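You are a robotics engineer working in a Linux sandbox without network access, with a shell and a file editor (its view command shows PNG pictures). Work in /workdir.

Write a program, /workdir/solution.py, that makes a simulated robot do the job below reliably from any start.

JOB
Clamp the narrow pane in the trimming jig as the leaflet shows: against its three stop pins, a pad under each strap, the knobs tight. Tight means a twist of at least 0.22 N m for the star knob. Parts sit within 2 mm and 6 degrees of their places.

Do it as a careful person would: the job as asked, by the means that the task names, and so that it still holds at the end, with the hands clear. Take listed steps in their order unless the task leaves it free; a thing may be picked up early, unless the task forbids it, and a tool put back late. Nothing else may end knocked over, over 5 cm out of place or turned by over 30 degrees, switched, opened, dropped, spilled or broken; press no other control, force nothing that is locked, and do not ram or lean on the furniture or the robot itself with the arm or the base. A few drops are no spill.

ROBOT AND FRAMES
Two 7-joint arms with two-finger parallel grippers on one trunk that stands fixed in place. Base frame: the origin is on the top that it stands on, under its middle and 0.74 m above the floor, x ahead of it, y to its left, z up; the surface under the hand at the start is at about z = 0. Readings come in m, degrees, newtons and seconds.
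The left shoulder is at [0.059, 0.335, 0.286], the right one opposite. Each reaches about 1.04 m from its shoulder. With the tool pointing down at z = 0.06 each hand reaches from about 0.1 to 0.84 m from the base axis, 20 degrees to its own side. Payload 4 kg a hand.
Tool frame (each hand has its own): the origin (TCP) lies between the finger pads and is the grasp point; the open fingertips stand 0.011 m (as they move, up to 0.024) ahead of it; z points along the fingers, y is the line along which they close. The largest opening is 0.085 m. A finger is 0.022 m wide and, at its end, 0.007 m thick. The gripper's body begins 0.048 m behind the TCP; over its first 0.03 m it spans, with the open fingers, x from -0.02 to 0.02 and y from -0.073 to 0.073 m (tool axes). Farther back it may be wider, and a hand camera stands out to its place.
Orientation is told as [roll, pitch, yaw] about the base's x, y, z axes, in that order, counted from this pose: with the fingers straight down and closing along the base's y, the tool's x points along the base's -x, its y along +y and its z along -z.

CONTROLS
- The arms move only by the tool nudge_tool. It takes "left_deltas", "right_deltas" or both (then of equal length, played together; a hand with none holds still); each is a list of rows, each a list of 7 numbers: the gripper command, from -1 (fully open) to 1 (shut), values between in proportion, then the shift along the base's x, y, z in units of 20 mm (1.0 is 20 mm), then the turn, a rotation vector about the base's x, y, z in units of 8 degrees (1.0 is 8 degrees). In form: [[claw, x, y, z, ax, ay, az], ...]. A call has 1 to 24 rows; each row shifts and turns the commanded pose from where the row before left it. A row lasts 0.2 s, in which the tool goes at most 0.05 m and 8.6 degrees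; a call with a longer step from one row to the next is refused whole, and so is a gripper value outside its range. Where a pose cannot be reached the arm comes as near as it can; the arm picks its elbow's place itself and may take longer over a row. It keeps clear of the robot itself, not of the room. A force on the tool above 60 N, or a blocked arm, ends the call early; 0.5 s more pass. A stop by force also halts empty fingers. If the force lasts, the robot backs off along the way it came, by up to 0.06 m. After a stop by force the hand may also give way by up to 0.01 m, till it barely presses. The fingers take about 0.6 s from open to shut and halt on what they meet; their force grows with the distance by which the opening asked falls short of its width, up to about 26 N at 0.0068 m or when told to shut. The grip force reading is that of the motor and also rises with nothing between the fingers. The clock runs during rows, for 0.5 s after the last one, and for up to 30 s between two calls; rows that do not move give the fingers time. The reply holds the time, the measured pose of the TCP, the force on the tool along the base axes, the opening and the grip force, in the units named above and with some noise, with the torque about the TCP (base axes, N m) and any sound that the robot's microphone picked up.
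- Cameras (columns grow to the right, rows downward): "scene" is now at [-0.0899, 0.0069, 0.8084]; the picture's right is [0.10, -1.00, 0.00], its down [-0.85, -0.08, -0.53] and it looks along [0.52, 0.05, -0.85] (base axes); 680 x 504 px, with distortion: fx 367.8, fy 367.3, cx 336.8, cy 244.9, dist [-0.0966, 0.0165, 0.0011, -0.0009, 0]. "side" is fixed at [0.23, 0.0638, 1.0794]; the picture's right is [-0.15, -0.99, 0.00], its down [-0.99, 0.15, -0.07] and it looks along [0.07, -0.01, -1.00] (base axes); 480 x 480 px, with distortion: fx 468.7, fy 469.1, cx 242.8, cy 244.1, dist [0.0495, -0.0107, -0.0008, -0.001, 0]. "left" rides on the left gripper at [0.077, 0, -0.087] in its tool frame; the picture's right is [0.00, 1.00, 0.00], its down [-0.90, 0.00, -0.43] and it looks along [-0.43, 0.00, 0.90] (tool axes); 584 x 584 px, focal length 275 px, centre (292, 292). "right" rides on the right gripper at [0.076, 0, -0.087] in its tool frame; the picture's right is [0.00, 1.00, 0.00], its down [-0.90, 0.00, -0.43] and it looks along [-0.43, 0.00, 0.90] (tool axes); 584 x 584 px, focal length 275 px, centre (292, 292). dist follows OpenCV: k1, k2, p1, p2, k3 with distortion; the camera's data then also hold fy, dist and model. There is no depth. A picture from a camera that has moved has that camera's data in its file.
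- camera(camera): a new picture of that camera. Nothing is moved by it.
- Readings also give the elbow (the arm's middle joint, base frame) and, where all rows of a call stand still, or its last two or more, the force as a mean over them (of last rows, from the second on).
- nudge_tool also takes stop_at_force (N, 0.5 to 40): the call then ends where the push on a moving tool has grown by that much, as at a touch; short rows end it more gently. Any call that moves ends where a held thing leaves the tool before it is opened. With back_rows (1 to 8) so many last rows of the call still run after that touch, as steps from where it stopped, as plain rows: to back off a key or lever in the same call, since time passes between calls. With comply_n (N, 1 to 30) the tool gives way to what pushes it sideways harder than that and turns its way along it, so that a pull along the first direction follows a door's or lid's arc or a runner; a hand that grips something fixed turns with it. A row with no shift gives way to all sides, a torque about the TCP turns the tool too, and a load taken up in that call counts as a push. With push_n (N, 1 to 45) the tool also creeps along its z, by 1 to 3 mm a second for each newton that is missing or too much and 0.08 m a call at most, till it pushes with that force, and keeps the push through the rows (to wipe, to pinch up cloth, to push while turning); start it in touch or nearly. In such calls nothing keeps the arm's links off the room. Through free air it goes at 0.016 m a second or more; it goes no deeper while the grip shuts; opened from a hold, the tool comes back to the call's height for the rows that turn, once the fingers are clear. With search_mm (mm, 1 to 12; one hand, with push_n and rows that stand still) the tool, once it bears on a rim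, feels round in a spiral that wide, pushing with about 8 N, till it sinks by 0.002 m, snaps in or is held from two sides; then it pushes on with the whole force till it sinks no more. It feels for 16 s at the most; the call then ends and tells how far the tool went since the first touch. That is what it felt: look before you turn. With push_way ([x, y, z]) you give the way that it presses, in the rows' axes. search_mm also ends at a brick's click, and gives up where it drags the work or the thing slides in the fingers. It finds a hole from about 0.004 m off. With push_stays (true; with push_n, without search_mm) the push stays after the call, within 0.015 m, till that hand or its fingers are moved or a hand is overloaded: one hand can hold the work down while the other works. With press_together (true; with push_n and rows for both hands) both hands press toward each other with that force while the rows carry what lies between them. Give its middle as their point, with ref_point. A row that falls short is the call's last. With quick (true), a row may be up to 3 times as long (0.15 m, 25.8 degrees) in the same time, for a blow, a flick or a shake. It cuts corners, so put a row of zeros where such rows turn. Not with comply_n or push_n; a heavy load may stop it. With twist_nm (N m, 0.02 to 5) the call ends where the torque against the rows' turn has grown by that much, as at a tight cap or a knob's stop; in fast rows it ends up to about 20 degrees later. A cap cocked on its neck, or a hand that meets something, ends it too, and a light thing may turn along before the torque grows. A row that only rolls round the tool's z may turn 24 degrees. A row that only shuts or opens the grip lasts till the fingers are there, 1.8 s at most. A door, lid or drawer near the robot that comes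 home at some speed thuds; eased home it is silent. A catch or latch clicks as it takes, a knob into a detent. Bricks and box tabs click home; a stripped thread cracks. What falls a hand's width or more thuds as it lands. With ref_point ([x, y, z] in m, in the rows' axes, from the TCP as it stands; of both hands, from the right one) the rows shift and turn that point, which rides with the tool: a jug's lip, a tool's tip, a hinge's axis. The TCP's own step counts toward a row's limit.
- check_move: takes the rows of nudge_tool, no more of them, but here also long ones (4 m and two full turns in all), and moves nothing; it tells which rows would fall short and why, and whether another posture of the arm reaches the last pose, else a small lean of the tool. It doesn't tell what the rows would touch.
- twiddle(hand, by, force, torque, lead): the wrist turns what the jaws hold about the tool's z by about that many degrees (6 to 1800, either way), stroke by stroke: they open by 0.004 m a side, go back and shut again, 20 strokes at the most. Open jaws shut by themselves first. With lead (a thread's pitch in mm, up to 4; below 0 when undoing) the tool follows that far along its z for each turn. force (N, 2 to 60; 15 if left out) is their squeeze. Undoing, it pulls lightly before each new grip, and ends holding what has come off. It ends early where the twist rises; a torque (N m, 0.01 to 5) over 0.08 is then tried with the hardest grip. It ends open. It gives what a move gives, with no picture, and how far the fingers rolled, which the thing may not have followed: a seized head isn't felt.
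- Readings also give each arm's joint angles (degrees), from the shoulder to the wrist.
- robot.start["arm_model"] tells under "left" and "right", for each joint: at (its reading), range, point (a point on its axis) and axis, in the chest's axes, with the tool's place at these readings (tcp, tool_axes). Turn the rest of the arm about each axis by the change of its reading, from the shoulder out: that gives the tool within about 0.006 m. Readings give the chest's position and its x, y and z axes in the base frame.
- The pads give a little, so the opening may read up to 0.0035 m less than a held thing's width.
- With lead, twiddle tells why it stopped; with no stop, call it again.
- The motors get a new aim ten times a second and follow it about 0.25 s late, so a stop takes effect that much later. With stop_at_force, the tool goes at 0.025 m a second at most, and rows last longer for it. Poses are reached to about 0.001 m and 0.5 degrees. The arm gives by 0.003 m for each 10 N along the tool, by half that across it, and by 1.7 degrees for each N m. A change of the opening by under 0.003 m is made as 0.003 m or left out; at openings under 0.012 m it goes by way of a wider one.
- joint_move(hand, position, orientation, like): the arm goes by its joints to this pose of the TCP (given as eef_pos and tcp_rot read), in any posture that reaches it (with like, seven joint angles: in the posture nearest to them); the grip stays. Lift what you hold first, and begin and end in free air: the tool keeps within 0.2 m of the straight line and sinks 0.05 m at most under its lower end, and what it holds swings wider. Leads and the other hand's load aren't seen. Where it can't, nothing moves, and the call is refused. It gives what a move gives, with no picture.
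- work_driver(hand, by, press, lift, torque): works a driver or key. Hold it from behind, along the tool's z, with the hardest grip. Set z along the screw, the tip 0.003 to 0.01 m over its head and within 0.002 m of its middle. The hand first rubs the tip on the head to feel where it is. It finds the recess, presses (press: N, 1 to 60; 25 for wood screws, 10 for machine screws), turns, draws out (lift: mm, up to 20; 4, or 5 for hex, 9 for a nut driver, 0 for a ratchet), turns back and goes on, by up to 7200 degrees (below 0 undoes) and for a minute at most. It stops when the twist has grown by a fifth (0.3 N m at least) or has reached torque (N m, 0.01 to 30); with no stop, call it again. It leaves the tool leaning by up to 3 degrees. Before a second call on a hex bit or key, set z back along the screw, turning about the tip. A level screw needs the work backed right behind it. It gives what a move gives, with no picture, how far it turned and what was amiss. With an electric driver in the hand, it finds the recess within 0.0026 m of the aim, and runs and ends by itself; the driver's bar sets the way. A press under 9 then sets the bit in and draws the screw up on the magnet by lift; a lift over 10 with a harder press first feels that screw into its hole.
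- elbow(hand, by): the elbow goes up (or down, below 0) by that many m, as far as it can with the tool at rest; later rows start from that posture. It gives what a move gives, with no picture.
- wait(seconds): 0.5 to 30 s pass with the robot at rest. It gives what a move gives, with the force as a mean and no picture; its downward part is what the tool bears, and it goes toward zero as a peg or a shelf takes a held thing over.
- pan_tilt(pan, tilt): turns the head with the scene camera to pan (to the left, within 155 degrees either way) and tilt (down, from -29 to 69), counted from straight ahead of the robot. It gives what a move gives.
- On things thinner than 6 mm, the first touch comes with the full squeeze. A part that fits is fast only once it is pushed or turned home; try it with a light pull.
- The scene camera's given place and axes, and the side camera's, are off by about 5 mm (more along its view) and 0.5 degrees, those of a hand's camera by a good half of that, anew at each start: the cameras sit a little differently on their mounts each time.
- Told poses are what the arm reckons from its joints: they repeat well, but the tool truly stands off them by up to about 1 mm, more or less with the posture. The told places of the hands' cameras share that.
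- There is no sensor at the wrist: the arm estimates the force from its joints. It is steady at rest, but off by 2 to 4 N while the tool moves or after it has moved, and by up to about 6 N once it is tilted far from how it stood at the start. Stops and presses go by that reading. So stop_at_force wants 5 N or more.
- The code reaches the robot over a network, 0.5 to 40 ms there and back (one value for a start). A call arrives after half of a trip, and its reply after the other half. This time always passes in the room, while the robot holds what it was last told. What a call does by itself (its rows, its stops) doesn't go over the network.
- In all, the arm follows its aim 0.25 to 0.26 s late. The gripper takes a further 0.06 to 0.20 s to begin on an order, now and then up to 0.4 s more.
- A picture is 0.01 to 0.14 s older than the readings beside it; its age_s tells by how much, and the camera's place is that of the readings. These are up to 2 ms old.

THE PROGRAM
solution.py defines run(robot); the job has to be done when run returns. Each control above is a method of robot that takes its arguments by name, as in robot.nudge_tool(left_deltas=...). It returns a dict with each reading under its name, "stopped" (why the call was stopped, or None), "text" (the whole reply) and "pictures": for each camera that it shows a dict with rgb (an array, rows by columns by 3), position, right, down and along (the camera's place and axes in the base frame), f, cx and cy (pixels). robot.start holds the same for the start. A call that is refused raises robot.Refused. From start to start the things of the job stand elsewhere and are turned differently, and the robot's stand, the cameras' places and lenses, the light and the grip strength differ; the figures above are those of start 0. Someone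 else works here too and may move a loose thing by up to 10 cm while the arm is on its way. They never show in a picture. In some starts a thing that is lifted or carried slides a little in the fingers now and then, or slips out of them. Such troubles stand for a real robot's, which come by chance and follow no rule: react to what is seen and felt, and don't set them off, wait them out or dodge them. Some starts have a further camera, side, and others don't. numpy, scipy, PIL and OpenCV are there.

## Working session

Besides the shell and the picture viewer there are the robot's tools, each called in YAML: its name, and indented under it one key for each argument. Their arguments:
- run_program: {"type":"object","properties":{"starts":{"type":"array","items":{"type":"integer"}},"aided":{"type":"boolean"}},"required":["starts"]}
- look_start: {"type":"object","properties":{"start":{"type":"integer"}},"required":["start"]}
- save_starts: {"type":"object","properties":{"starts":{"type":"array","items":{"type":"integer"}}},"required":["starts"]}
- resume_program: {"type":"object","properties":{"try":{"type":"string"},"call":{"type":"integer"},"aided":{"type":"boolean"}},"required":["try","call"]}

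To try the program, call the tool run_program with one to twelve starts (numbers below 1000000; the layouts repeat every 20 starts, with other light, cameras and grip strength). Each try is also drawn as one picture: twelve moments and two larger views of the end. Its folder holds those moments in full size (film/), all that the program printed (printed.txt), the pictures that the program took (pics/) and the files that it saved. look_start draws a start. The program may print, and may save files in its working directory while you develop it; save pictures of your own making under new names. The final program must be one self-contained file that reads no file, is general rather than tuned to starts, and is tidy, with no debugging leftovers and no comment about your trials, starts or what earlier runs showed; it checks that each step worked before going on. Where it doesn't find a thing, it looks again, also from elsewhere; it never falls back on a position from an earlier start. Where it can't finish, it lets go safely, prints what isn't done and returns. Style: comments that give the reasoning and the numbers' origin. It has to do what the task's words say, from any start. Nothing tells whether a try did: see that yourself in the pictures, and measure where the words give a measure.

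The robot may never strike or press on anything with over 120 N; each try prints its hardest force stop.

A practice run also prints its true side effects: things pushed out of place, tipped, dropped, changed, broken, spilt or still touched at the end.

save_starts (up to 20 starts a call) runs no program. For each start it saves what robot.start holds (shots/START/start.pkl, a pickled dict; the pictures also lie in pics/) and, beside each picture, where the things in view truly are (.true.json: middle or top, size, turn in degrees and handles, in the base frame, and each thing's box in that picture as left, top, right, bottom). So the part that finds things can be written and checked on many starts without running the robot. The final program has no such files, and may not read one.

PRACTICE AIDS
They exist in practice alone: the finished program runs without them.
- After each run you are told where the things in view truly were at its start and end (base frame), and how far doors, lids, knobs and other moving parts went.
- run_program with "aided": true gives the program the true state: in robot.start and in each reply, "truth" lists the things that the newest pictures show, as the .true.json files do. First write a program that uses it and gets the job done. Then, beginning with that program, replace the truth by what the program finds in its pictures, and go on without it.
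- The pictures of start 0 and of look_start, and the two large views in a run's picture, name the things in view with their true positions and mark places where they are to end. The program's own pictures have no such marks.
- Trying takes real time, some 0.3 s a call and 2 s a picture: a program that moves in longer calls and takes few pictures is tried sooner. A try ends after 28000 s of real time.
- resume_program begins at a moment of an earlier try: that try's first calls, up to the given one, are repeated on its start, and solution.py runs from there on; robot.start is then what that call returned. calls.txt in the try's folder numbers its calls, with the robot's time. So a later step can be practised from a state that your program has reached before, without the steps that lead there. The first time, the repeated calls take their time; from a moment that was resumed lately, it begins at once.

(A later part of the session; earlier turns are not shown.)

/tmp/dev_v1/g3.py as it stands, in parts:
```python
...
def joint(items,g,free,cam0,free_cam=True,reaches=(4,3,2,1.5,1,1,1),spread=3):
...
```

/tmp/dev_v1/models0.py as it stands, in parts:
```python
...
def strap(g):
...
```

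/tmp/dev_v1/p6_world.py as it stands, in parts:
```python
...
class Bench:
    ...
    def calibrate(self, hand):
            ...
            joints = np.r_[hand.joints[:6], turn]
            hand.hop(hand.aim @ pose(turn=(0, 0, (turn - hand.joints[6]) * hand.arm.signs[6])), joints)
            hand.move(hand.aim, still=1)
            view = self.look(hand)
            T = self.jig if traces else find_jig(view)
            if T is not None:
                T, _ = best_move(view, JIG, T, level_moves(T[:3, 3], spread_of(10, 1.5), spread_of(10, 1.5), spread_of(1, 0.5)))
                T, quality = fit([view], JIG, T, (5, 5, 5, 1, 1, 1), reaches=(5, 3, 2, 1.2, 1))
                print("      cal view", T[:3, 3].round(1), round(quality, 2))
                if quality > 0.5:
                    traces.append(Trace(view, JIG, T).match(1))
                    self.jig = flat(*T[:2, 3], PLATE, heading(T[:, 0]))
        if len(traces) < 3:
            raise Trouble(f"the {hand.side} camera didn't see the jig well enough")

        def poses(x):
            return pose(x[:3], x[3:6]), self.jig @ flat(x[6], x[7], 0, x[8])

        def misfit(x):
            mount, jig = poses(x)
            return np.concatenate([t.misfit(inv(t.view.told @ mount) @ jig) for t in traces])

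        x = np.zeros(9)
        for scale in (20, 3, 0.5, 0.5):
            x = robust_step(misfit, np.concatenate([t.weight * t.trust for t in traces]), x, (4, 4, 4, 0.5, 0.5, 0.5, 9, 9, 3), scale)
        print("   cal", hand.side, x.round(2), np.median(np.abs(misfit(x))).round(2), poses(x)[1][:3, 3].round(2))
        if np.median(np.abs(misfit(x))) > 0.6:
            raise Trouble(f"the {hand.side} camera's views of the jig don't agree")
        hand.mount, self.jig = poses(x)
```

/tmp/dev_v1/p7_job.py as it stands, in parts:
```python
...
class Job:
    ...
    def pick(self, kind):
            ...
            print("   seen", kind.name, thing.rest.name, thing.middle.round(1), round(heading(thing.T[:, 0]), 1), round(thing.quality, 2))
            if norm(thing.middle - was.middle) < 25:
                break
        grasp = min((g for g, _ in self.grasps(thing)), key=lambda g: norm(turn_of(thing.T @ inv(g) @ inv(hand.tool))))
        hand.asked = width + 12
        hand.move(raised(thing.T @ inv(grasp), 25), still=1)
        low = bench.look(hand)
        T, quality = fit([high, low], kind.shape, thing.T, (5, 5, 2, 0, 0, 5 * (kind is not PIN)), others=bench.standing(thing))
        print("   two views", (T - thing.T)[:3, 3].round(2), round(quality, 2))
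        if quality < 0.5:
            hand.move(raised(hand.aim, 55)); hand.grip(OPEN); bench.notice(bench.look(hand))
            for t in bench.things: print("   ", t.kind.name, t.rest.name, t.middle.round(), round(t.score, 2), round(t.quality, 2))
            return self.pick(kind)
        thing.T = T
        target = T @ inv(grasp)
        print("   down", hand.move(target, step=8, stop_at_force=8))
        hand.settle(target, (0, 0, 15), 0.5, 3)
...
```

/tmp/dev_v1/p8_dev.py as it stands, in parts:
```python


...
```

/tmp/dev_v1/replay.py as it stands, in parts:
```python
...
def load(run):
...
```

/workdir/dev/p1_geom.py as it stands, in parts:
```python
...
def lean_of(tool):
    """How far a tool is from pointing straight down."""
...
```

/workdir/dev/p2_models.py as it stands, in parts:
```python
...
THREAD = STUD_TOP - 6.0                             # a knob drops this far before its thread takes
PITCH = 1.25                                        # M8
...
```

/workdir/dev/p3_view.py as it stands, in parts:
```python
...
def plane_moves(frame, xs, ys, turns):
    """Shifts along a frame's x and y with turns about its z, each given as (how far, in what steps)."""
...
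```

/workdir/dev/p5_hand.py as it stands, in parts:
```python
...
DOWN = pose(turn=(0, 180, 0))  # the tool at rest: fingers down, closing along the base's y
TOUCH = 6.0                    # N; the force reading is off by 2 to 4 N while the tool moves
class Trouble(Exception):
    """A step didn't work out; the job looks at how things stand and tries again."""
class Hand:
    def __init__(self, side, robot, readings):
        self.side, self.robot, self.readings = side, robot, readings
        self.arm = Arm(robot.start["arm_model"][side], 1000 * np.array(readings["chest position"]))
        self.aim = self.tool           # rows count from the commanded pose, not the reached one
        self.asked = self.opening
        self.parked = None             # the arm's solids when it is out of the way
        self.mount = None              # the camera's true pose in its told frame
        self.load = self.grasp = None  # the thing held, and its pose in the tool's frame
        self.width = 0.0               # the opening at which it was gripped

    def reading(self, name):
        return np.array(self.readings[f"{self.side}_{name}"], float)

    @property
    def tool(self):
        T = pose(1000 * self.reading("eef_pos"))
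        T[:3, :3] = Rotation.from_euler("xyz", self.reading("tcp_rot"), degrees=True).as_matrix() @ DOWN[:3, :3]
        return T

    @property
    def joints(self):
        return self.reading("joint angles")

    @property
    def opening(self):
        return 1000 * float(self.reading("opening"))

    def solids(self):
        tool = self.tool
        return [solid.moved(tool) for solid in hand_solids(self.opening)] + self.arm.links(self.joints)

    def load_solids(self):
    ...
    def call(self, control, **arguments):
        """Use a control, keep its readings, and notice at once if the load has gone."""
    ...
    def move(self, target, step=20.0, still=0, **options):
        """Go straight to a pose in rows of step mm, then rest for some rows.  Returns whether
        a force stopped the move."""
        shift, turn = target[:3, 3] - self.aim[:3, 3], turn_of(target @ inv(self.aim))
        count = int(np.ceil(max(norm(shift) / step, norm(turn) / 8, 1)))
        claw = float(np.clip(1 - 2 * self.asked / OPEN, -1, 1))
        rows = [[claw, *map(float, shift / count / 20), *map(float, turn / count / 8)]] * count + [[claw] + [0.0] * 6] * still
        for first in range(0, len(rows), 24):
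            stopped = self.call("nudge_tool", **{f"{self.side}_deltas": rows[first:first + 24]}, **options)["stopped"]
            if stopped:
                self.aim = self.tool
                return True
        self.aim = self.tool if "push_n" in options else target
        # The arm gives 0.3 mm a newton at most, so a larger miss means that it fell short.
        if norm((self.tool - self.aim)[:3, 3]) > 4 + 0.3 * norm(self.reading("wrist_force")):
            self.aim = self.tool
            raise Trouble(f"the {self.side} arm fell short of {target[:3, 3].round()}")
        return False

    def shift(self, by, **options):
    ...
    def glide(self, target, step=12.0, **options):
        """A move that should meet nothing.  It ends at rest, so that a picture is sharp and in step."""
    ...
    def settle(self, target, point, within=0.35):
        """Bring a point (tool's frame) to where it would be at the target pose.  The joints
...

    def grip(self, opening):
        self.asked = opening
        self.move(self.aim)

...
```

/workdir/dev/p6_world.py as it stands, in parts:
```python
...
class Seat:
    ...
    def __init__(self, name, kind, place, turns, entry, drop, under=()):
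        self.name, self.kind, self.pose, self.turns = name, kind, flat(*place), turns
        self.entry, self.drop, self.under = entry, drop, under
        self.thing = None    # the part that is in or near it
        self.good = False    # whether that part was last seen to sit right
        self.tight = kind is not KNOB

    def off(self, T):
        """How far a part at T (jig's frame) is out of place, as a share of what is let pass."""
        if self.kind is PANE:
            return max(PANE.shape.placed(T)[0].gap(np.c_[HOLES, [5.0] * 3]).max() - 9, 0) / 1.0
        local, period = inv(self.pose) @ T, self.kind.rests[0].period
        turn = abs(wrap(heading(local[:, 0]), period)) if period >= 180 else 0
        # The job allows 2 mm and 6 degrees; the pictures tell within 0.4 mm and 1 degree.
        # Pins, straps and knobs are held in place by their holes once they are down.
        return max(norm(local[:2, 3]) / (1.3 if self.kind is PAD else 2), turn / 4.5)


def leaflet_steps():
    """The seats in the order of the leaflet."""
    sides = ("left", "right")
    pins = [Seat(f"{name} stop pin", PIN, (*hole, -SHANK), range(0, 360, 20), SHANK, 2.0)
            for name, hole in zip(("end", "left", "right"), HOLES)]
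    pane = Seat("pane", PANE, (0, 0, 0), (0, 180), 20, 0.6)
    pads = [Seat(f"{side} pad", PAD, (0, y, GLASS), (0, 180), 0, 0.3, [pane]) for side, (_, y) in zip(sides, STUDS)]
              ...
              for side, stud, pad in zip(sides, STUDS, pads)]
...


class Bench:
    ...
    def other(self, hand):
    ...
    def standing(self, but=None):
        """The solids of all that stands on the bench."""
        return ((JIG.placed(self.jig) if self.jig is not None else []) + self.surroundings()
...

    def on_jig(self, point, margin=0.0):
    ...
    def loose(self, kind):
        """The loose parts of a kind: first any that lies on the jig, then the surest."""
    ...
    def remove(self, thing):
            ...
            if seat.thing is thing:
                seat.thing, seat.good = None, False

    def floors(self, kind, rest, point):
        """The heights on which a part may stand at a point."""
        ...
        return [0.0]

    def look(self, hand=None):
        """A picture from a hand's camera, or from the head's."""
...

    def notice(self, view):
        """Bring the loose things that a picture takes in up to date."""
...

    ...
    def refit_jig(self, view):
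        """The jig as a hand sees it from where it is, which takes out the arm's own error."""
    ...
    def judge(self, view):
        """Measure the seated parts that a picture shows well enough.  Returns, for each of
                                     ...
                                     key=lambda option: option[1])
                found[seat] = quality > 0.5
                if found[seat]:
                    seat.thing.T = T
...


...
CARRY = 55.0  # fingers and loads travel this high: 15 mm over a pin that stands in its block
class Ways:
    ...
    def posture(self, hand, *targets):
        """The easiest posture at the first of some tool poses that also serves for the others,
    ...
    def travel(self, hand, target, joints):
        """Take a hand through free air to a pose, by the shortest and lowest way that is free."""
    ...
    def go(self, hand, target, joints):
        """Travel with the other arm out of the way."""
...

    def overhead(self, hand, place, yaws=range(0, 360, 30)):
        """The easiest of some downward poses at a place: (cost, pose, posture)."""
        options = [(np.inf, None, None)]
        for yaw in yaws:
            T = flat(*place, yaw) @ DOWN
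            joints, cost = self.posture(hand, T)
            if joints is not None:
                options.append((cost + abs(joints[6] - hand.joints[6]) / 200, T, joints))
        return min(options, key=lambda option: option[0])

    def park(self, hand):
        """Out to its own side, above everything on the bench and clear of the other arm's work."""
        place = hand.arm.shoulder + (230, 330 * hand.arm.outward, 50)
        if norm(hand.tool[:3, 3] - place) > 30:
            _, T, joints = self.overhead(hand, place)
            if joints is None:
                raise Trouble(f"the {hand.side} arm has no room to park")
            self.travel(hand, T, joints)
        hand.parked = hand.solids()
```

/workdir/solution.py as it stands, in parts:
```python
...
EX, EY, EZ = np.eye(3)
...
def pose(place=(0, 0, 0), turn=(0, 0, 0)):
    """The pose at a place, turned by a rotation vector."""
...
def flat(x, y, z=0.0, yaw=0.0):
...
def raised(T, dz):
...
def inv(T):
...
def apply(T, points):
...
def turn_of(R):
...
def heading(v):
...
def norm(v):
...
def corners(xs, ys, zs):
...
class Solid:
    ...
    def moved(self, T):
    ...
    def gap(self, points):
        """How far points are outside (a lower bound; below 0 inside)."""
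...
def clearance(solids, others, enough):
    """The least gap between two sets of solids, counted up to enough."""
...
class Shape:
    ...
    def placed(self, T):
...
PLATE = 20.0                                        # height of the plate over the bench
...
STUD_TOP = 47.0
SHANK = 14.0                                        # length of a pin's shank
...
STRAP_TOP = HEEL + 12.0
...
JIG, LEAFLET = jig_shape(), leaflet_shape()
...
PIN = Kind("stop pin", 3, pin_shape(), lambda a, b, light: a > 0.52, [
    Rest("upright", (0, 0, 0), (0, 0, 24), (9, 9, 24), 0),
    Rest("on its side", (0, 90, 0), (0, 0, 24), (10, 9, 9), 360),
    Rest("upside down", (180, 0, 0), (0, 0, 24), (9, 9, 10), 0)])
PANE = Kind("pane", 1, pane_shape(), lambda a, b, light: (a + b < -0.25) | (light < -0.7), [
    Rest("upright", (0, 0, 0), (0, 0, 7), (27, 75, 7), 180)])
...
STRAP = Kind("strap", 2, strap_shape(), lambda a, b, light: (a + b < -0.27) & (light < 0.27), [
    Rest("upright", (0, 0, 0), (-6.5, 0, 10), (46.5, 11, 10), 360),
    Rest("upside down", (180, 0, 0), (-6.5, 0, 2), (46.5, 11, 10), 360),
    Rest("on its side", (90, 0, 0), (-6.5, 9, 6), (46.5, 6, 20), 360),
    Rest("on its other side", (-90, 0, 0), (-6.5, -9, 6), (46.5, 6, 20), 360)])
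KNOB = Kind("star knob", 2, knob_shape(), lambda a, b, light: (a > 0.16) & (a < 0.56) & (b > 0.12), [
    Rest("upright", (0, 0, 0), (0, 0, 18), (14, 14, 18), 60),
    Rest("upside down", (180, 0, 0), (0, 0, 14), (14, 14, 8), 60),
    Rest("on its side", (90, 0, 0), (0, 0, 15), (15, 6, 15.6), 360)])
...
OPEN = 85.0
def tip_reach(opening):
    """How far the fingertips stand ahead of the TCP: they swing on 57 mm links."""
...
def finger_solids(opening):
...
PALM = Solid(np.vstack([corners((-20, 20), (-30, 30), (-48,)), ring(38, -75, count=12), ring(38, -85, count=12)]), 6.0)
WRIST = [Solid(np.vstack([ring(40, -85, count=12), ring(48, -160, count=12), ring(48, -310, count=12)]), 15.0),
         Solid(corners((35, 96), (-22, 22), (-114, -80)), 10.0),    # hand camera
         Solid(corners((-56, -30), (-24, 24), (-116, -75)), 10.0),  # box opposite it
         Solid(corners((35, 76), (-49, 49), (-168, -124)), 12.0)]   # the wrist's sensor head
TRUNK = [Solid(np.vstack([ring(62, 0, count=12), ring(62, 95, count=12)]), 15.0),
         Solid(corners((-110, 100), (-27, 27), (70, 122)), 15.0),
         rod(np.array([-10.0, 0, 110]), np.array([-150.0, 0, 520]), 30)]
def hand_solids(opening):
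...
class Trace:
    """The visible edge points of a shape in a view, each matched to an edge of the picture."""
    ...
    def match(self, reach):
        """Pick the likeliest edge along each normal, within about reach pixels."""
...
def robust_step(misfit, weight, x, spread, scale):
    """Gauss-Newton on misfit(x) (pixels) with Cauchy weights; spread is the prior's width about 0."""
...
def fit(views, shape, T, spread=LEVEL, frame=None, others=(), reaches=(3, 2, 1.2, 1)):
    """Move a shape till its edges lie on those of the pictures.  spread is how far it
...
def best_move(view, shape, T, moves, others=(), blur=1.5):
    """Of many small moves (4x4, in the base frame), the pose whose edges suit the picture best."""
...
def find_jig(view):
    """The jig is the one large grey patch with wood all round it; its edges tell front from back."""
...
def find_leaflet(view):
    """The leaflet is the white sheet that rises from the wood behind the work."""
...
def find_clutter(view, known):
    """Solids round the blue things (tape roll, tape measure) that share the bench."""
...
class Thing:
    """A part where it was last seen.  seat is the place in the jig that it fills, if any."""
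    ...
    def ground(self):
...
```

View /workdir/runs/006_start3/film.png

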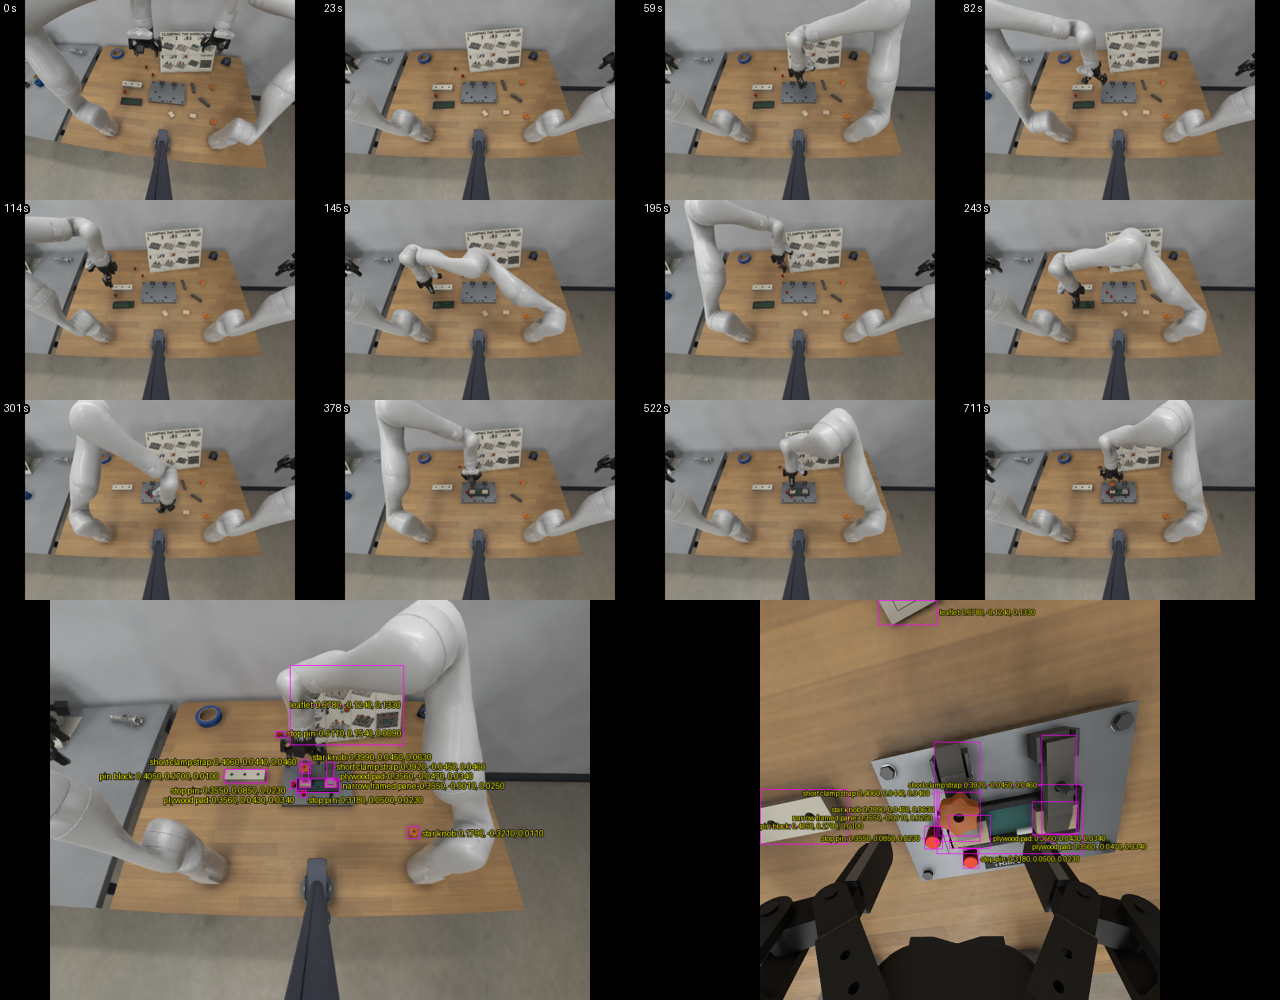

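```bash
cd /workdir; cp -r dev /tmp/dev_v2; python3 - <<'E'
import re
p='dev/p6_world.py'; s=open(p).read()
s=s.replace("(*hole, -SHANK), range(0, 360, 20), SHANK, 2.0)","(*hole, -SHANK), range(0, 360, 30), SHANK, 2.0)")
s=s.replace('''        self.tight = kind is not KNOB

''','''        self.tight = kind is not KNOB
        self.troubles = 0

''')
s=s.replace('''    def overhead(self, hand, place, yaws=range(0, 360, 30)):
        """The easiest of some downward poses at a place: (cost, pose, posture)."""
        options = [(np.inf, None, None)]
        for yaw in yaws:
            T = flat(*place, yaw) @ DOWN
            joints, cost = self.posture(hand, T)
            if joints is not None:
                options.append((cost + abs(joints[6] - hand.joints[6]) / 200, T, joints))
        return min(options, key=lambda option: option[0])

    def park(self, hand):
        """Out to its own side, above everything on the bench and clear of the other arm's work."""
        place = hand.arm.shoulder + (230, 330 * hand.arm.outward, 50)
        if norm(hand.tool[:3, 3] - place) > 30:
            _, T, joints = self.overhead(hand, place)
            if joints is None:
                raise Trouble(f"the {hand.side} arm has no room to park")
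            self.travel(hand, T, joints)
        hand.parked = hand.solids()
''','''    def effort(self, hand, joints):
        """A cost for getting into a posture, more if the arms have to change over."""
        return np.abs(joints - hand.joints).sum() / 400 + (not self.bench.other(hand).is_parked)

    def overhead(self, hands, place, yaws=range(0, 360, 30), roll=None):
        """The easiest downward pose at a place, as (hand, pose, posture); roll sets the last joint."""
        options = []
        for hand, yaw in itertools.product(hands, yaws):
            T = flat(*place, yaw) @ DOWN
            joints, cost = self.posture(hand, T)
            if joints is not None:
                if roll is not None:
                    T, joints = T @ flat(0, 0, 0, (roll - joints[6]) * hand.arm.signs[6]), np.r_[joints[:6], roll]
                options.append((cost + self.effort(hand, joints), hand, T, joints))
        if not options:
            raise Trouble(f"no hand reaches over {np.round(place)}")
        return min(options, key=lambda option: option[0])[1:]

    def park(self, hand):
        if not hand.is_parked:
            self.travel(*self.overhead([hand], hand.berth))
        hand.parked = hand.solids()
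''')
s=s.replace('''    def notice(self, view):''','''    def overview(self, pan):
        """A picture from the head, whose error of place is taken out by the jig, once that is known."""
        self.readings.update(self.robot.pan_tilt(pan=pan, tilt=62))
        view = self.look()
        if self.jig is not None:
            hiding = [solid for thing in self.seated() for solid in thing.solids]
            T, _ = best_move(view, JIG, self.jig, plane_moves(self.jig, (15, 2), (15, 2), (1, 1)), hiding)
            T, quality = fit([view], JIG, T, (5, 5, 0, 0, 0, 1), others=hiding)
            if quality > 0.4:
                view.frame = self.jig @ inv(T) @ view.frame
        return view

    def notice(self, view):''')
s=s.replace('''                found[seat] = quality > 0.5
''','''                if quality < 0.5 and self.covers(seat):
                    continue  # in the shadow of what lies on it, which is judged in its turn
                found[seat] = quality > 0.5
''')
s=s.replace('''    def floors(self, kind''','''    def covers(self, seat):
        """The seats whose parts lie over a seat, the topmost first."""
        return [other for other in self.seats[::-1] if other.thing and seat in other.under]

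    def floors(self, kind''')
s=s.replace("seat.thing, seat.good = None, False","seat.thing, seat.good, seat.tight = None, False, seat.kind is not KNOB")
open(p,'w').write(s)
p='dev/p5_hand.py'; s=open(p).read()
s=s.replace('''        self.parked = None             # the arm's solids when it is out of the way
''','''        # Out to its own side, above everything on the bench and clear of the other arm's work.
        self.berth = self.arm.shoulder + (230, 330 * self.arm.outward, 50)
        self.parked = None             # the arm's solids when it is there
''')
s=s.replace('''    def solids(self):
        tool = self.tool''','''    @property
    def is_parked(self):
        return norm(self.tool[:3, 3] - self.berth) < 30

    def solids(self):
        tool = self.tool''')
s=s.replace('''    def grip(self, opening):''','''    def rise(self, height):
        """Straight up, till the fingers and their load are at least so high."""
        tool = self.tool
        solids = [solid.moved(tool) for solid in hand_solids(self.opening)] + self.load_solids()
        self.glide(raised(self.aim, max(height - min(solid.low[2] for solid in solids), 0)))

    def grip(self, opening):''')
open(p,'w').write(s)
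E
git mv 2>/dev/null; mv dev/p8_dev.py dev/p9_dev.py; mv dev/p7_job.py /tmp/dev_v2/old_p7.py
cat > dev/p7_plan.py <<'E'


# ----------------------------------------------------------------------------
# Choosing a hand and a grip.
# ----------------------------------------------------------------------------
HOVER = 80.0     # a part is first looked at from this far over the grip
OVER_JIG = 86.0  # a load passes over the jig this high: 12 mm over a tightened knob
# About the line along which the jaws close; above 0 the camera is on the upper side.  A lean
# reaches near the shoulder, far out or under the leaflet, and lets a fallen part be turned up.
LEANS = (0, 15, -15, 30, -30, 45, 60)

# A hand at a tool pose: its posture a little higher up, and by how much its jaws may be
# wider than the part.
Stance = collections.namedtuple("Stance", "cost hand tool width spare joints")


def grips_on(thing):
    """The tool poses that grip a thing as it lies, with their widths and costs."""
    for grip in thing.kind.grips:
        axis, point = thing.T[:3, :3] @ grip.axis, apply(thing.T, grip.point)
        if abs(axis[2]) < 0.2:
            for turn, lean in itertools.product((-90, 90), LEANS):
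                T = flat(0, 0, 0, heading(axis) + turn) @ DOWN @ pose(turn=(0, lean, 0))
                # A leaning finger holds with its lower corner, 11 mm from its middle.
                corner, hold = apply(T, [(-x * np.clip(lean / full, -1, 1), 0, tip_reach(grip.width))
                                         for x, full in ((11, 1), (8, 30))])
                T[:3, 3] = *(point - hold)[:2], max(point[2] - grip.bite, thing.ground[2, 3] + 2) - corner[2]
                yield T, grip.width, grip.cost


def lean_cost(tool):
    """Upright is surest; with the camera on the low side it sees less and comes near the bench."""
    lean, camera_low = lean_of(tool), tool[2, 0] < 0
    return lean / 15 * (1 + camera_low / 2) if lean < (52 if camera_low else 65) and abs(tool[2, 1]) < 0.25 else np.inf


def cheapest(options):
    return min(filter(None, options), key=lambda option: option[0], default=None)


class Planner:
    """Plans for the bench as it stands; each is made anew after a look or a move."""

    def __init__(self, ways, thing=None):
        self.ways, self.bench, self.thing = ways, ways.bench, thing
        self.others = self.bench.standing(thing)
        self.known = {}

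    def stance(self, hand, tool, width, rise):
        """How a hand can come down by rise to a pose, or None."""
        key = hand.side, width, (tool.round(2) + 0.0).tobytes()
        if key not in self.known:
            self.known[key] = self._stance(hand, tool, width, rise) if lean_cost(tool) < np.inf else None
        return self.known[key]

    def _stance(self, hand, tool, width, rise):
        joints, cost = self.ways.posture(hand, raised(tool, rise), tool)
        if cost > 8:
            return None
        # The sizes of the hand's body are less sure than those of the fingers.
        body = [solid.moved(tool) for solid in [PALM] + WRIST]
        near = [solid for solid in self.others if (solid.low[:2] < tool[:2, 3] + 260).all() and (solid.high[:2] > tool[:2, 3] - 260).all()]
        room = min(clearance(body, near, 14), *(solid.low[2] for solid in body)) - 8
        margin, spare = max((min(room, spare / 2, clearance([solid.moved(tool) for solid in finger_solids(round(width + spare))], near, 6)), spare)
                            for spare in (12, 8, 5))
        if margin < 1.4:  # fingers are set down within 1 mm
            return None
        return Stance(cost + lean_cost(tool) + (6 - margin) / 2, hand, tool, width, spare, joints)

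    def seating(self, hand, grasp, width, seat):
        """The stances in which a hand with this grasp puts the part into its seat."""
        rise = OVER_JIG - PLATE - seat.pose[2, 3] - seat.drop
        tools = (self.bench.jig @ seat.pose @ flat(0, 0, seat.drop, turn) @ inv(grasp) for turn in seat.turns)
        return filter(None, (self.stance(hand, tool, width, rise) for tool in tools))

    @functools.cached_property
    def spots(self):
        """Free places on the bench, first those that both hands reach with ease."""
        places = corners(np.arange(150.0, 580, 20), self.bench.jig[1, 3] + np.arange(-440.0, 441, 20), (5,))
        body = TRUNK + [hand.arm.column for hand in self.bench.hands]
        # Room for the part, and beside it for fingers that come at it from any side.
        free = np.min([solid.gap(places) for solid in self.others + body], 0) - norm(self.thing.kind.rests[0].half)
        reach = np.array([np.linalg.norm((places - hand.arm.shoulder)[:, :2], axis=1) for hand in self.bench.hands])
        cost = np.maximum(np.abs(reach - 470) - 120, 0).sum(0) + 4 * np.maximum(60 - free, 0)
        cost += np.linalg.norm(places - self.thing.middle, axis=1) / 10
        cost[free < 20] = np.inf
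        spots = []
        while cost.min() < np.inf and len(spots) < 8:
            spots.append(places[cost.argmin(), :2])
            cost[np.linalg.norm(places[:, :2] - spots[-1], axis=1) < 80] = np.inf
        return spots

    def setting_down(self, hand, grasp, width, attitudes):
        """The stances in which a hand with this grasp puts the part on the best free place that serves."""
        kind, poses = self.thing.kind, []
        for attitude in attitudes:
            T = pose(turn=attitude)
            points = np.vstack([solid.points for solid in kind.shape.placed(T)])
            poses.append(flat(*-points.mean(0)[:2], -points[:, 2].min()) @ T @ inv(grasp))
        for spot in self.spots:
            tools = (flat(*spot, 0, yaw) @ T for T in poses if lean_cost(T) < np.inf for yaw in range(0, 360, 45))
            stances = list(filter(None, (self.stance(hand, tool, width, CARRY + 4) for tool in tools)))
            if stances:
                return stances
        return []

    def onward(self, seat):
        """Where a part may go, in the order of preference: into its seat; else upright onto the
        bench, to be gripped afresh there; else halfway to upright."""
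        ways = [functools.partial(self.setting_down, attitudes=attitudes) for attitudes in ([(0, 0, 0)], self.thing.kind.halfway)]
        return [functools.partial(self.seating, seat=seat)] * bool(seat) + ways

    def pick(self, seat):
        """The best stance for gripping the thing so that it can go on, or None."""
        grips = sorted(((extra + lean_cost(tool), extra, tool, width) for tool, width, extra in grips_on(self.thing)),
                       key=lambda grip: grip[0])
        for onward in self.onward(seat):
            best, least = None, np.inf
            for bound, extra, tool, width in grips:
                for hand in self.bench.hands if bound < least else ():
                    stance = self.stance(hand, tool, width, HOVER)
                    if stance:
                        cost = stance.cost + extra + self.ways.effort(hand, stance.joints) - is_over(hand, tool)
                        then = cost < least and cheapest(onward(hand, inv(tool) @ self.thing.T, width))
                        if then and cost + then.cost < least:
                            best, least = stance, cost + then.cost
            if best:
                return best
        return None

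    def put(self, hand, seat):
        """The best stance for putting a hand's load down, and whether that is in the seat."""
        for rank, onward in enumerate(self.onward(seat)):
            stance = cheapest(stance._replace(cost=stance.cost + self.ways.effort(hand, stance.joints))
                              for stance in onward(hand, hand.grasp, hand.width))
            if stance:
                return stance, bool(seat) and rank == 0
        raise Trouble(f"the {hand.side} hand has nowhere to put the {self.thing.kind.name}")


def is_over(hand, tool):
    """Whether a hand hovers so near a grip that it can go on by small steps."""
    return norm((raised(tool, HOVER) - hand.tool)[:3, 3]) < 25 and norm(turn_of(tool @ inv(hand.tool))) < 14
E
cat > dev/p8_job.py <<'E'


# ----------------------------------------------------------------------------
# The job.
# ----------------------------------------------------------------------------
TWIST = 0.4  # N m: the 0.22 asked for, and room for the wrist's error of about 0.1


class Job:
    def __init__(self, robot):
        self.robot, self.bench = robot, Bench(robot)
        self.ways = Ways(self.bench)
        self.upset = False  # whether a step broke off, so that a hand may be anywhere

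    # ---- Finding things ----
    def get_ready(self):
        bench = self.bench
        for hand in bench.hands:
            hand.rise(hand.berth[2] - 15)
        for hand in sorted(bench.hands, key=lambda hand: norm(hand.tool[:3, 3] - hand.berth)):
            self.ways.park(hand)
        for pan in (0, -20, 20):
            if bench.jig is None:
                view = bench.overview(pan)
                bench.jig = find_jig(view)
        if bench.jig is None:
            raise Trouble("the jig isn't to be seen")
        bench.leaflet = find_leaflet(view)
        bench.clutter = find_clutter(view, bench.standing())
        for hand in bench.hands[::-1]:
            if hand.mount is None:
                seen = bench.jig
                self.calibrate(hand)
                view.frame = flat(*(bench.jig - seen)[:2, 3]) @ view.frame
        bench.leaflet = find_leaflet(view)
        bench.notice(view)

    def calibrate(self, hand):
        """A hand's camera sits some 3 mm and 0.3 degrees off its told place.  Seen with the wrist
        at four turns, the jig stays put only under the camera's true place."""
        bench, traces = self.bench, []
        rolls = np.array([135, 45, -45, -135]) * np.sign(hand.joints[6] or 1)
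        self.ways.go(*self.ways.overhead([hand], apply(bench.jig, (0, 0, 135)), roll=rolls[0]))
        for roll in rolls:
            hand.glide(hand.aim @ flat(0, 0, 0, (roll - hand.joints[6]) * hand.arm.signs[6]))
            view = bench.look(hand)
            T, _ = best_move(view, JIG, bench.jig, plane_moves(bench.jig, (20, 1.5), (20, 1.5), (2, 0.7)))
            T, quality = fit([view], JIG, T, (5, 5, 5, 1, 1, 1), reaches=(5, 3, 2, 1.2, 1))
            print("      cal view", T[:3, 3].round(1), round(quality, 2), hand.joints)  # dev
            if quality > 0.5:
                traces.append(Trace(view, JIG, T).match(1))
                bench.jig = flat(*T[:2, 3], PLATE, heading(T[:, 0]))
        if len(traces) < 3:
            raise Trouble(f"the {hand.side} camera didn't see the jig well enough")

        def poses(x):
            return pose(x[:3], x[3:6]), bench.jig @ flat(x[6], x[7], 0, x[8])

        def misfit(x):
            mount, jig = poses(x)
            return np.concatenate([trace.misfit(inv(trace.view.told @ mount) @ jig) for trace in traces])

        x, weight = np.zeros(9), np.concatenate([trace.weight * trace.trust for trace in traces])
        for scale in (20, 3, 0.5, 0.5):
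            x = robust_step(misfit, weight, x, (4, 4, 4, 0.5, 0.5, 0.5, 9, 9, 3), scale)
        print("   cal", hand.side, x.round(3), np.median(np.abs(misfit(x))).round(2), np.r_[poses(x)[1][:3, 3], heading(poses(x)[1][:, 0])].round(3))  # dev
        if np.median(np.abs(misfit(x))) > 0.6:
            raise Trouble(f"the {hand.side} camera's views of the jig don't agree")
        hand.mount, bench.jig = poses(x)

    def look_round(self, hand):
        """Open the hand, which frees its camera's view, and take in what lies under it."""
        if hand.asked < OPEN:
            hand.grip(OPEN)
        else:
            hand.glide(hand.aim)
        view = self.bench.look(hand)
        self.bench.notice(view)
        return view

    def search(self, kind):
        """Look for a missing part: over the jig, from the head, then from the hands all over the bench."""
        bench = self.bench
        x, y = bench.jig[:2, 3]
        places = [(x, y + dy, 250) for dy in (250, -250, 500, -500)] + [(180, y + dy, 250) for dy in (150, -150)]
        for where in [(x, y, 200), 0, 30, -30, *places]:
            if np.ndim(where):
                try:
                    hand, T, joints = self.ways.overhead(bench.hands, where)
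                except Trouble:
                    continue
                self.ways.go(hand, T, joints)
                self.look_round(hand)
            else:
                for hand in bench.hands:
                    self.ways.park(hand)
                bench.notice(bench.overview(where))
            if bench.loose(kind):
                return
        raise Trouble(f"no loose {kind.name} is to be seen")

    def inspect(self, seats):
        """Measure parts in the jig from several sides, till each has been seen to sit right.
        One that never does counts as loose again, or as lost if it wasn't found at all."""
        bench, doubtful, found = self.bench, set(seats), {}
        middle = np.mean([seat.pose[:2, 3] for seat in seats], 0)
        for yaws in ((0, 30, -30), (180, 150, 210), (90, 60, 120), (270, 240, 300)):
            hand, T, joints = self.ways.overhead(bench.hands, apply(bench.jig, (*middle, 125)), yaws)
            self.ways.go(hand, T, joints)
            hand.grip(OPEN)
            view = bench.look(hand)
            for seat, there in bench.judge(view).items():
                found[seat] = there or found.get(seat, False)
                if seat.good:
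                    doubtful.discard(seat)
            if not doubtful:
                return
        for seat in doubtful & set(found):
            seat.misplaced = True
            if not found[seat]:
                bench.remove(seat.thing)
        bench.notice(view)

    # ---- Handling ----
    def pick(self, things, seat):
        """Take up one of some things, with a grip that suits its seat (if any).  Returns the hand."""
        bench, hand, high = self.bench, None, None
        for _ in range(6):
            thing, stance = self.choose(things, seat)
            if stance.hand is hand and is_over(hand, stance.tool):
                break
            hand = stance.hand
            print("   pick", thing.kind.name, thing.rest.name, thing.middle.round(), hand.side, "lean %.0f cost %.1f spare %d" % (lean_of(stance.tool), stance.cost, stance.spare))  # dev
            self.ways.go(hand, raised(stance.tool, HOVER), stance.joints)
            high = self.look_round(hand)
            if thing not in bench.seated():
                things = sorted(bench.loose(thing.kind), key=lambda other: norm(other.middle - thing.middle))
        else:
            raise Trouble(f"the {thing.kind.name} doesn't stay where it was seen")
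        # A second picture from just above it gives its height too, and shows that it is still there.
        kind, grasp = thing.kind, inv(stance.tool) @ thing.T
        hand.grip(stance.width + stance.spare)
        hand.glide(raised(stance.tool, 25), stop_at_force=10)
        T, quality = fit([high, bench.look(hand)], kind.shape, thing.T, (5, 5, 1, 0, 0, 5 * bool(thing.rest.period)),
                         others=bench.standing(thing))
        print("      two views", (T - thing.T)[:3, 3].round(2), round(quality, 2), T[:3, 3].round(1), round(heading(T[:, 0]), 1))  # dev
        if quality < 0.5:
            raise Trouble(f"the {kind.name} is no longer where it was")
        thing.T = T
        hand.glide(T @ inv(grasp), stop_at_force=TOUCH + 2)
        hand.settle(T @ inv(grasp), (0, 0, tip_reach(stance.width)), 0.6)
        hand.grip(0)
        hand.glide(hand.aim)
        print("      gripped", hand.opening, hand.reading("wrist_force"))  # dev
        if abs(hand.opening - stance.width) > 4:
            raise Trouble(f"the {hand.side} hand missed the {kind.name}")
        bench.remove(thing)
        hand.load, hand.grasp, hand.width = thing, inv(hand.tool) @ thing.T, hand.opening
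        hand.rise(OVER_JIG if bench.on_jig(thing.middle, 30) else CARRY + 4)
        self.check_load(hand, bench.look(hand))
        return hand

    def choose(self, things, seat):
        """The first of some things that a hand can get at, and how."""
        if not things:
            raise Trouble("the part is no longer where it was")
        for thing in things:
            stance = Planner(self.ways, thing).pick(seat)
            if stance:
                return thing, stance
        raise Trouble(f"no hand can get at the {things[0].kind.name}")

    def check_load(self, hand, view):
        """See how the load sits in the fingers.  One picture tells its distance only within 1.5 mm,
        so its depth in the hand and its tilt are kept unless it has plainly slid."""
        tool, shape = hand.tool, hand.load.kind.shape
        T, tips = tool @ hand.grasp, tool @ flat(0, 0, tip_reach(hand.width) - 5)
        kept, quality = fit([view], shape, T, (1, 1, 0, 0, 0, 1), tips, reaches=(2, 1.2, 1))
        slid, _ = best_move(view, shape, T, plane_moves(tips @ pose(turn=(90, 0, 0)), (10, 0.8), (10, 0.8), (20, 2)), blur=1.0)
        slid, better = fit([view], shape, slid, (3, 0.3, 3, 0.3, 8, 0.3), tips, reaches=(2, 1.2, 1))
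        change = inv(tips) @ slid @ inv(T) @ tips
        print("      load kept", (inv(tips) @ kept @ inv(T) @ tips)[:3, 3].round(2), round(quality, 2), "slid", change[:3, 3].round(2), turn_of(change).round(1), round(better, 2), hand.opening)  # dev
        if better > quality + 0.04 and (norm(change[:3, 3]) > 2.2 or norm(turn_of(change)) > 3.5 or better > quality + 0.15):
            kept, quality = slid, better
            print("      SLID")  # dev
        if quality < 0.4:
            raise Trouble(f"the {hand.load.kind.name} isn't seen well in the hand")
        hand.grasp = inv(tool) @ kept

    def put(self, hand, seat):
        """Put the load into a seat if there is one and the grip suits it, else onto the bench."""
        bench, thing = self.bench, hand.load
        stance, seated = Planner(self.ways, thing).put(hand, seat)
        print("   put", thing.kind.name, "in " + seat.name if seated else "on the bench", stance.tool[:3, 3].round(), "lean %.0f cost %.1f spare %d" % (lean_of(stance.tool), stance.cost, stance.spare))  # dev
        goal = stance.tool @ hand.grasp
        rise = OVER_JIG - goal[2, 3] if seated else CARRY + 4
        self.ways.go(hand, raised(stance.tool, rise), stance.joints)
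        hand.glide(hand.aim)
        if seated:
            self.check_load(hand, bench.look(hand))
            goal = raised(goal, -seat.drop)
            self.insert(hand, seat, inv(bench.jig) @ goal)
        else:
            # It may have slid down in the fingers; the touch ends the way in any case.
            hand.glide(raised(stance.tool, 15), stop_at_force=10)
            hand.move(raised(stance.tool, -1), step=4, stop_at_force=TOUCH)
        hand.load = None
        hand.grip(hand.width + min(stance.spare, 8))
        hand.rise(110)
        if seated:
            hand.grip(OPEN)
            seat.thing, seat.misplaced = Thing(thing.kind, thing.kind.rests[0], goal, 1.0, 0.0), False
            bench.judge(bench.look(hand))
        else:
            self.look_round(hand)

    def insert(self, hand, seat, goal):
        """Lower the load to a pose (jig's frame), all but the last bit, which it drops."""
        bench = self.bench
        # The pane comes down clear of the pins and is then slid against them.
        aside = np.array([2.5, -2.5, 0]) * (seat.kind is PANE)
        goal = pose(aside) @ goal
        hand.glide(raised(bench.jig @ goal @ inv(hand.grasp), seat.entry + 8), stop_at_force=10)
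        view = bench.look(hand)
        self.check_load(hand, view)
        jig = bench.refit_jig(view)
        target = jig @ goal @ inv(hand.grasp)
        hand.settle(raised(target, seat.entry + 2.5), hand.grasp[:3, 3])

        def lower():
            stopped = hand.shift((0, 0, target[2, 3] + seat.drop - hand.tool[2, 3]), step=4, stop_at_force=TOUCH + 1)
            print("      lowered", (apply(hand.tool, hand.grasp[:3, 3]) - apply(target, hand.grasp[:3, 3])).round(2), hand.reading("wrist_force"), stopped)  # dev
            return hand.tool[2, 3] - target[2, 3]

        height = lower()
        if seat.kind in (PIN, STRAP, KNOB) and height > seat.entry - 2.5:
            # It stands on the rim of its hole, or on the end of its stud.
            hand.move(hand.aim, still=2, push_n=10, search_mm=3, push_way=[0, 0, -1])
            print("      searched", (apply(hand.tool, hand.grasp[:3, 3]) - apply(target, hand.grasp[:3, 3])).round(2), hand.reading("wrist_force"))  # dev
            height = hand.tool[2, 3] - target[2, 3]
            if height > seat.drop + 2:
                height = lower()
        # Half way in is enough for a pin or a knob: it slides on when the fingers let it go.
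        if height > (seat.entry * 0.55 if seat.kind in (PIN, KNOB) else 4):
            raise Trouble(f"the {seat.name} stands {height:.0f} mm too high")
        if seat.kind is PANE:
            # 0.7 mm more than the way aside: the pins stand 0.3 mm off, and the arm gives.
            hand.shift(jig[:3, :3] @ aside * -1.28 + 0.6 * EZ * (height > seat.drop + 0.7), step=1, stop_at_force=10)
            hand.shift((0, 0, -1.2))
            print("      against", (apply(hand.tool, hand.grasp[:3, 3]) - apply(target, hand.grasp[:3, 3])).round(2), hand.reading("wrist_force"))  # dev

    def gauge(self, hand, seat):
        """How high a knob stands on its stud, and the jig as this hand sees it."""
        bench = self.bench
        view = bench.look(hand)
        jig = bench.refit_jig(view)
        T = jig @ seat.pose
        moves = np.array([T @ flat(0, 0, z - THREAD, turn) @ inv(T)
                          for z in np.arange(STRAP_TOP - 2, STUD_TOP, 0.5) for turn in range(0, 60, 4)])
        T, quality = fit([view], KNOB.shape, best_move(view, KNOB.shape, T, moves, blur=1.0)[0], (0.05, 0.05, 3, 0, 0, 10), reaches=(2, 1.2, 1))
        print("      gauge", (inv(jig @ seat.pose) @ T)[:2, 3].round(2), round(T[2, 3] - jig[2, 3], 2), round(quality, 2))  # dev
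        if quality < 0.45:
            seat.good = False
            raise Trouble(f"the {seat.name} isn't seen on its stud")
        seat.thing.T = bench.jig @ inv(jig) @ T
        return T[2, 3] - jig[2, 3], jig

    def tighten(self, seat):
        """Run a knob down its stud till the twist holds it, and see that it then bears on the strap."""
        bench, grip = self.bench, KNOB.grips[0]
        above = grip.point[2] - grip.bite + tip_reach(grip.width)
        # The wrist's strokes run 144 degrees down from here, about the middle of its range.
        hand, T, joints = self.ways.overhead(bench.hands, apply(bench.jig @ seat.pose, (0, 0, above + 35)), roll=72)
        self.ways.go(hand, T, joints)
        hand.grip(grip.width + 16)
        height, jig = self.gauge(hand, seat)
        for _ in range(8):
            # The hand follows less far than the knob sinks, so it is set anew every few turns.
            T[:3, 3] = apply(jig, (*seat.pose[:2, 3], height + above))
            hand.glide(T, stop_at_force=10)
            hand.settle(T, (0, 0, 0), 0.5)
            reply = hand.call("twiddle", hand=hand.side, by=864, lead=PITCH, torque=TWIST)
            print("      twiddle", {k: v for k, v in reply.items() if not k.startswith(("left", "right", "chest", "head", "text", "pictures", "truth"))}, hand.joints, (hand.tool - T)[:3, 3].round(1))  # dev
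            hand.aim, hand.asked = hand.tool, hand.opening
            before, (height, jig) = height, self.gauge(hand, seat)
            firm = "twist" in (reply["stopped"] or "")
            if firm and abs(height - before) < 0.6:
                break
        else:
            raise Trouble(f"the {seat.name} doesn't come tight")
        if height > STRAP_TOP + 1.5:
            raise Trouble(f"the {seat.name} jams {height - STRAP_TOP:.0f} mm over its strap")
        seat.tight = True
        hand.rise(130)

    # ---- The steps ----
    def advance(self, seat):
        """Do the next thing that a seat needs."""
        bench = self.bench
        if seat.good:
            self.tighten(seat)
        elif seat.thing and not seat.misplaced:
            self.inspect([seat])
        elif bench.covers(seat):
            self.put(self.pick([bench.covers(seat)[0].thing], None), None)
        elif seat.thing:
            self.put(self.pick([seat.thing], seat), seat)
        else:
            if not bench.loose(seat.kind):
                self.search(seat.kind)
            self.put(self.pick(bench.loose(seat.kind), seat), seat)

    def recover(self):
        """After a step broke off: get clear, put down what is still held, and look at what happened."""
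        for hand in self.bench.hands:
            if hand.load or not hand.is_parked:
                hand.aim = hand.tool
                if not hand.load and hand.asked < hand.opening - 1:
                    hand.grip(hand.opening + 8)
                hand.rise(OVER_JIG if hand.load else 130)
                if hand.load:
                    self.put(hand, None)
                elif hand.mount is not None:
                    self.bench.judge(self.look_round(hand))

    def work(self):
        bench, ready, troubles = self.bench, False, 0
        # Twelve steps do the job when all goes well.
        for _ in range(80):
            seat = next((seat for seat in bench.seats if not (seat.good and seat.tight)), None)
            print("== %s t=%.0f" % (seat and seat.name, bench.readings["t"]))  # dev
            try:
                if self.upset:
                    self.recover()
                    self.upset = False
                elif not ready:
                    self.get_ready()
                    ready = True
                elif seat:
                    self.advance(seat)
                else:
                    self.inspect(bench.seats)
                    if all(seat.good for seat in bench.seats):
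                        return
            except (Trouble, self.robot.Refused) as trouble:
                print(f"Trouble: {trouble}.")
                self.upset, troubles = True, troubles + 1
                if troubles > 12: return

    def finish(self):
        """Leave the hands empty and clear, and tell how the job stands."""
        for hand in self.bench.hands:
            try:
                if hand.load:
                    hand.aim = hand.tool
                    hand.move(raised(hand.aim, -hand.aim[2, 3]), stop_at_force=TOUCH)
                    hand.load = None
                    hand.grip(hand.opening + 8)
                hand.rise(130)
                self.ways.park(hand)
            except (Trouble, self.robot.Refused) as trouble:
                print(f"Trouble: {trouble}.")
        left = [seat.name + (" (not tight)" if seat.good else "") for seat in self.bench.seats if not (seat.good and seat.tight)]
        print("Not done: " + ", ".join(left) + "." if left else "The pane is clamped.")


def run(robot):
    job = Job(robot)
    job.work()
    job.finish()
E
python3 - <<'E'
p='/workdir/dev/p6_world.py'; s=open(p).read()
s=s.replace("        self.troubles = 0\n","        self.misplaced = False  # whether it was seen from several sides not to\n")
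open(p,'w').write(s)
p='/workdir/dev/replay.py'; s=open(p).read()
s=s.replace("p[1-7]_","p[1-8]_")
open(p,'w').write(s)
E
cat > build.sh <<'E'
cd /workdir
if [ "$1" = final ]; then cat dev/p[1-8]_*.py | grep -v '# dev$' > solution.py; else cat dev/p[1-9]_*.py > solution.py; fi
python3 -c "import ast;ast.parse(open('solution.py').read())"
E
sh build.sh; python3 -m pyflakes solution.py 2>&1 | head
```

```text
python3.13: No module named pyflakes
```

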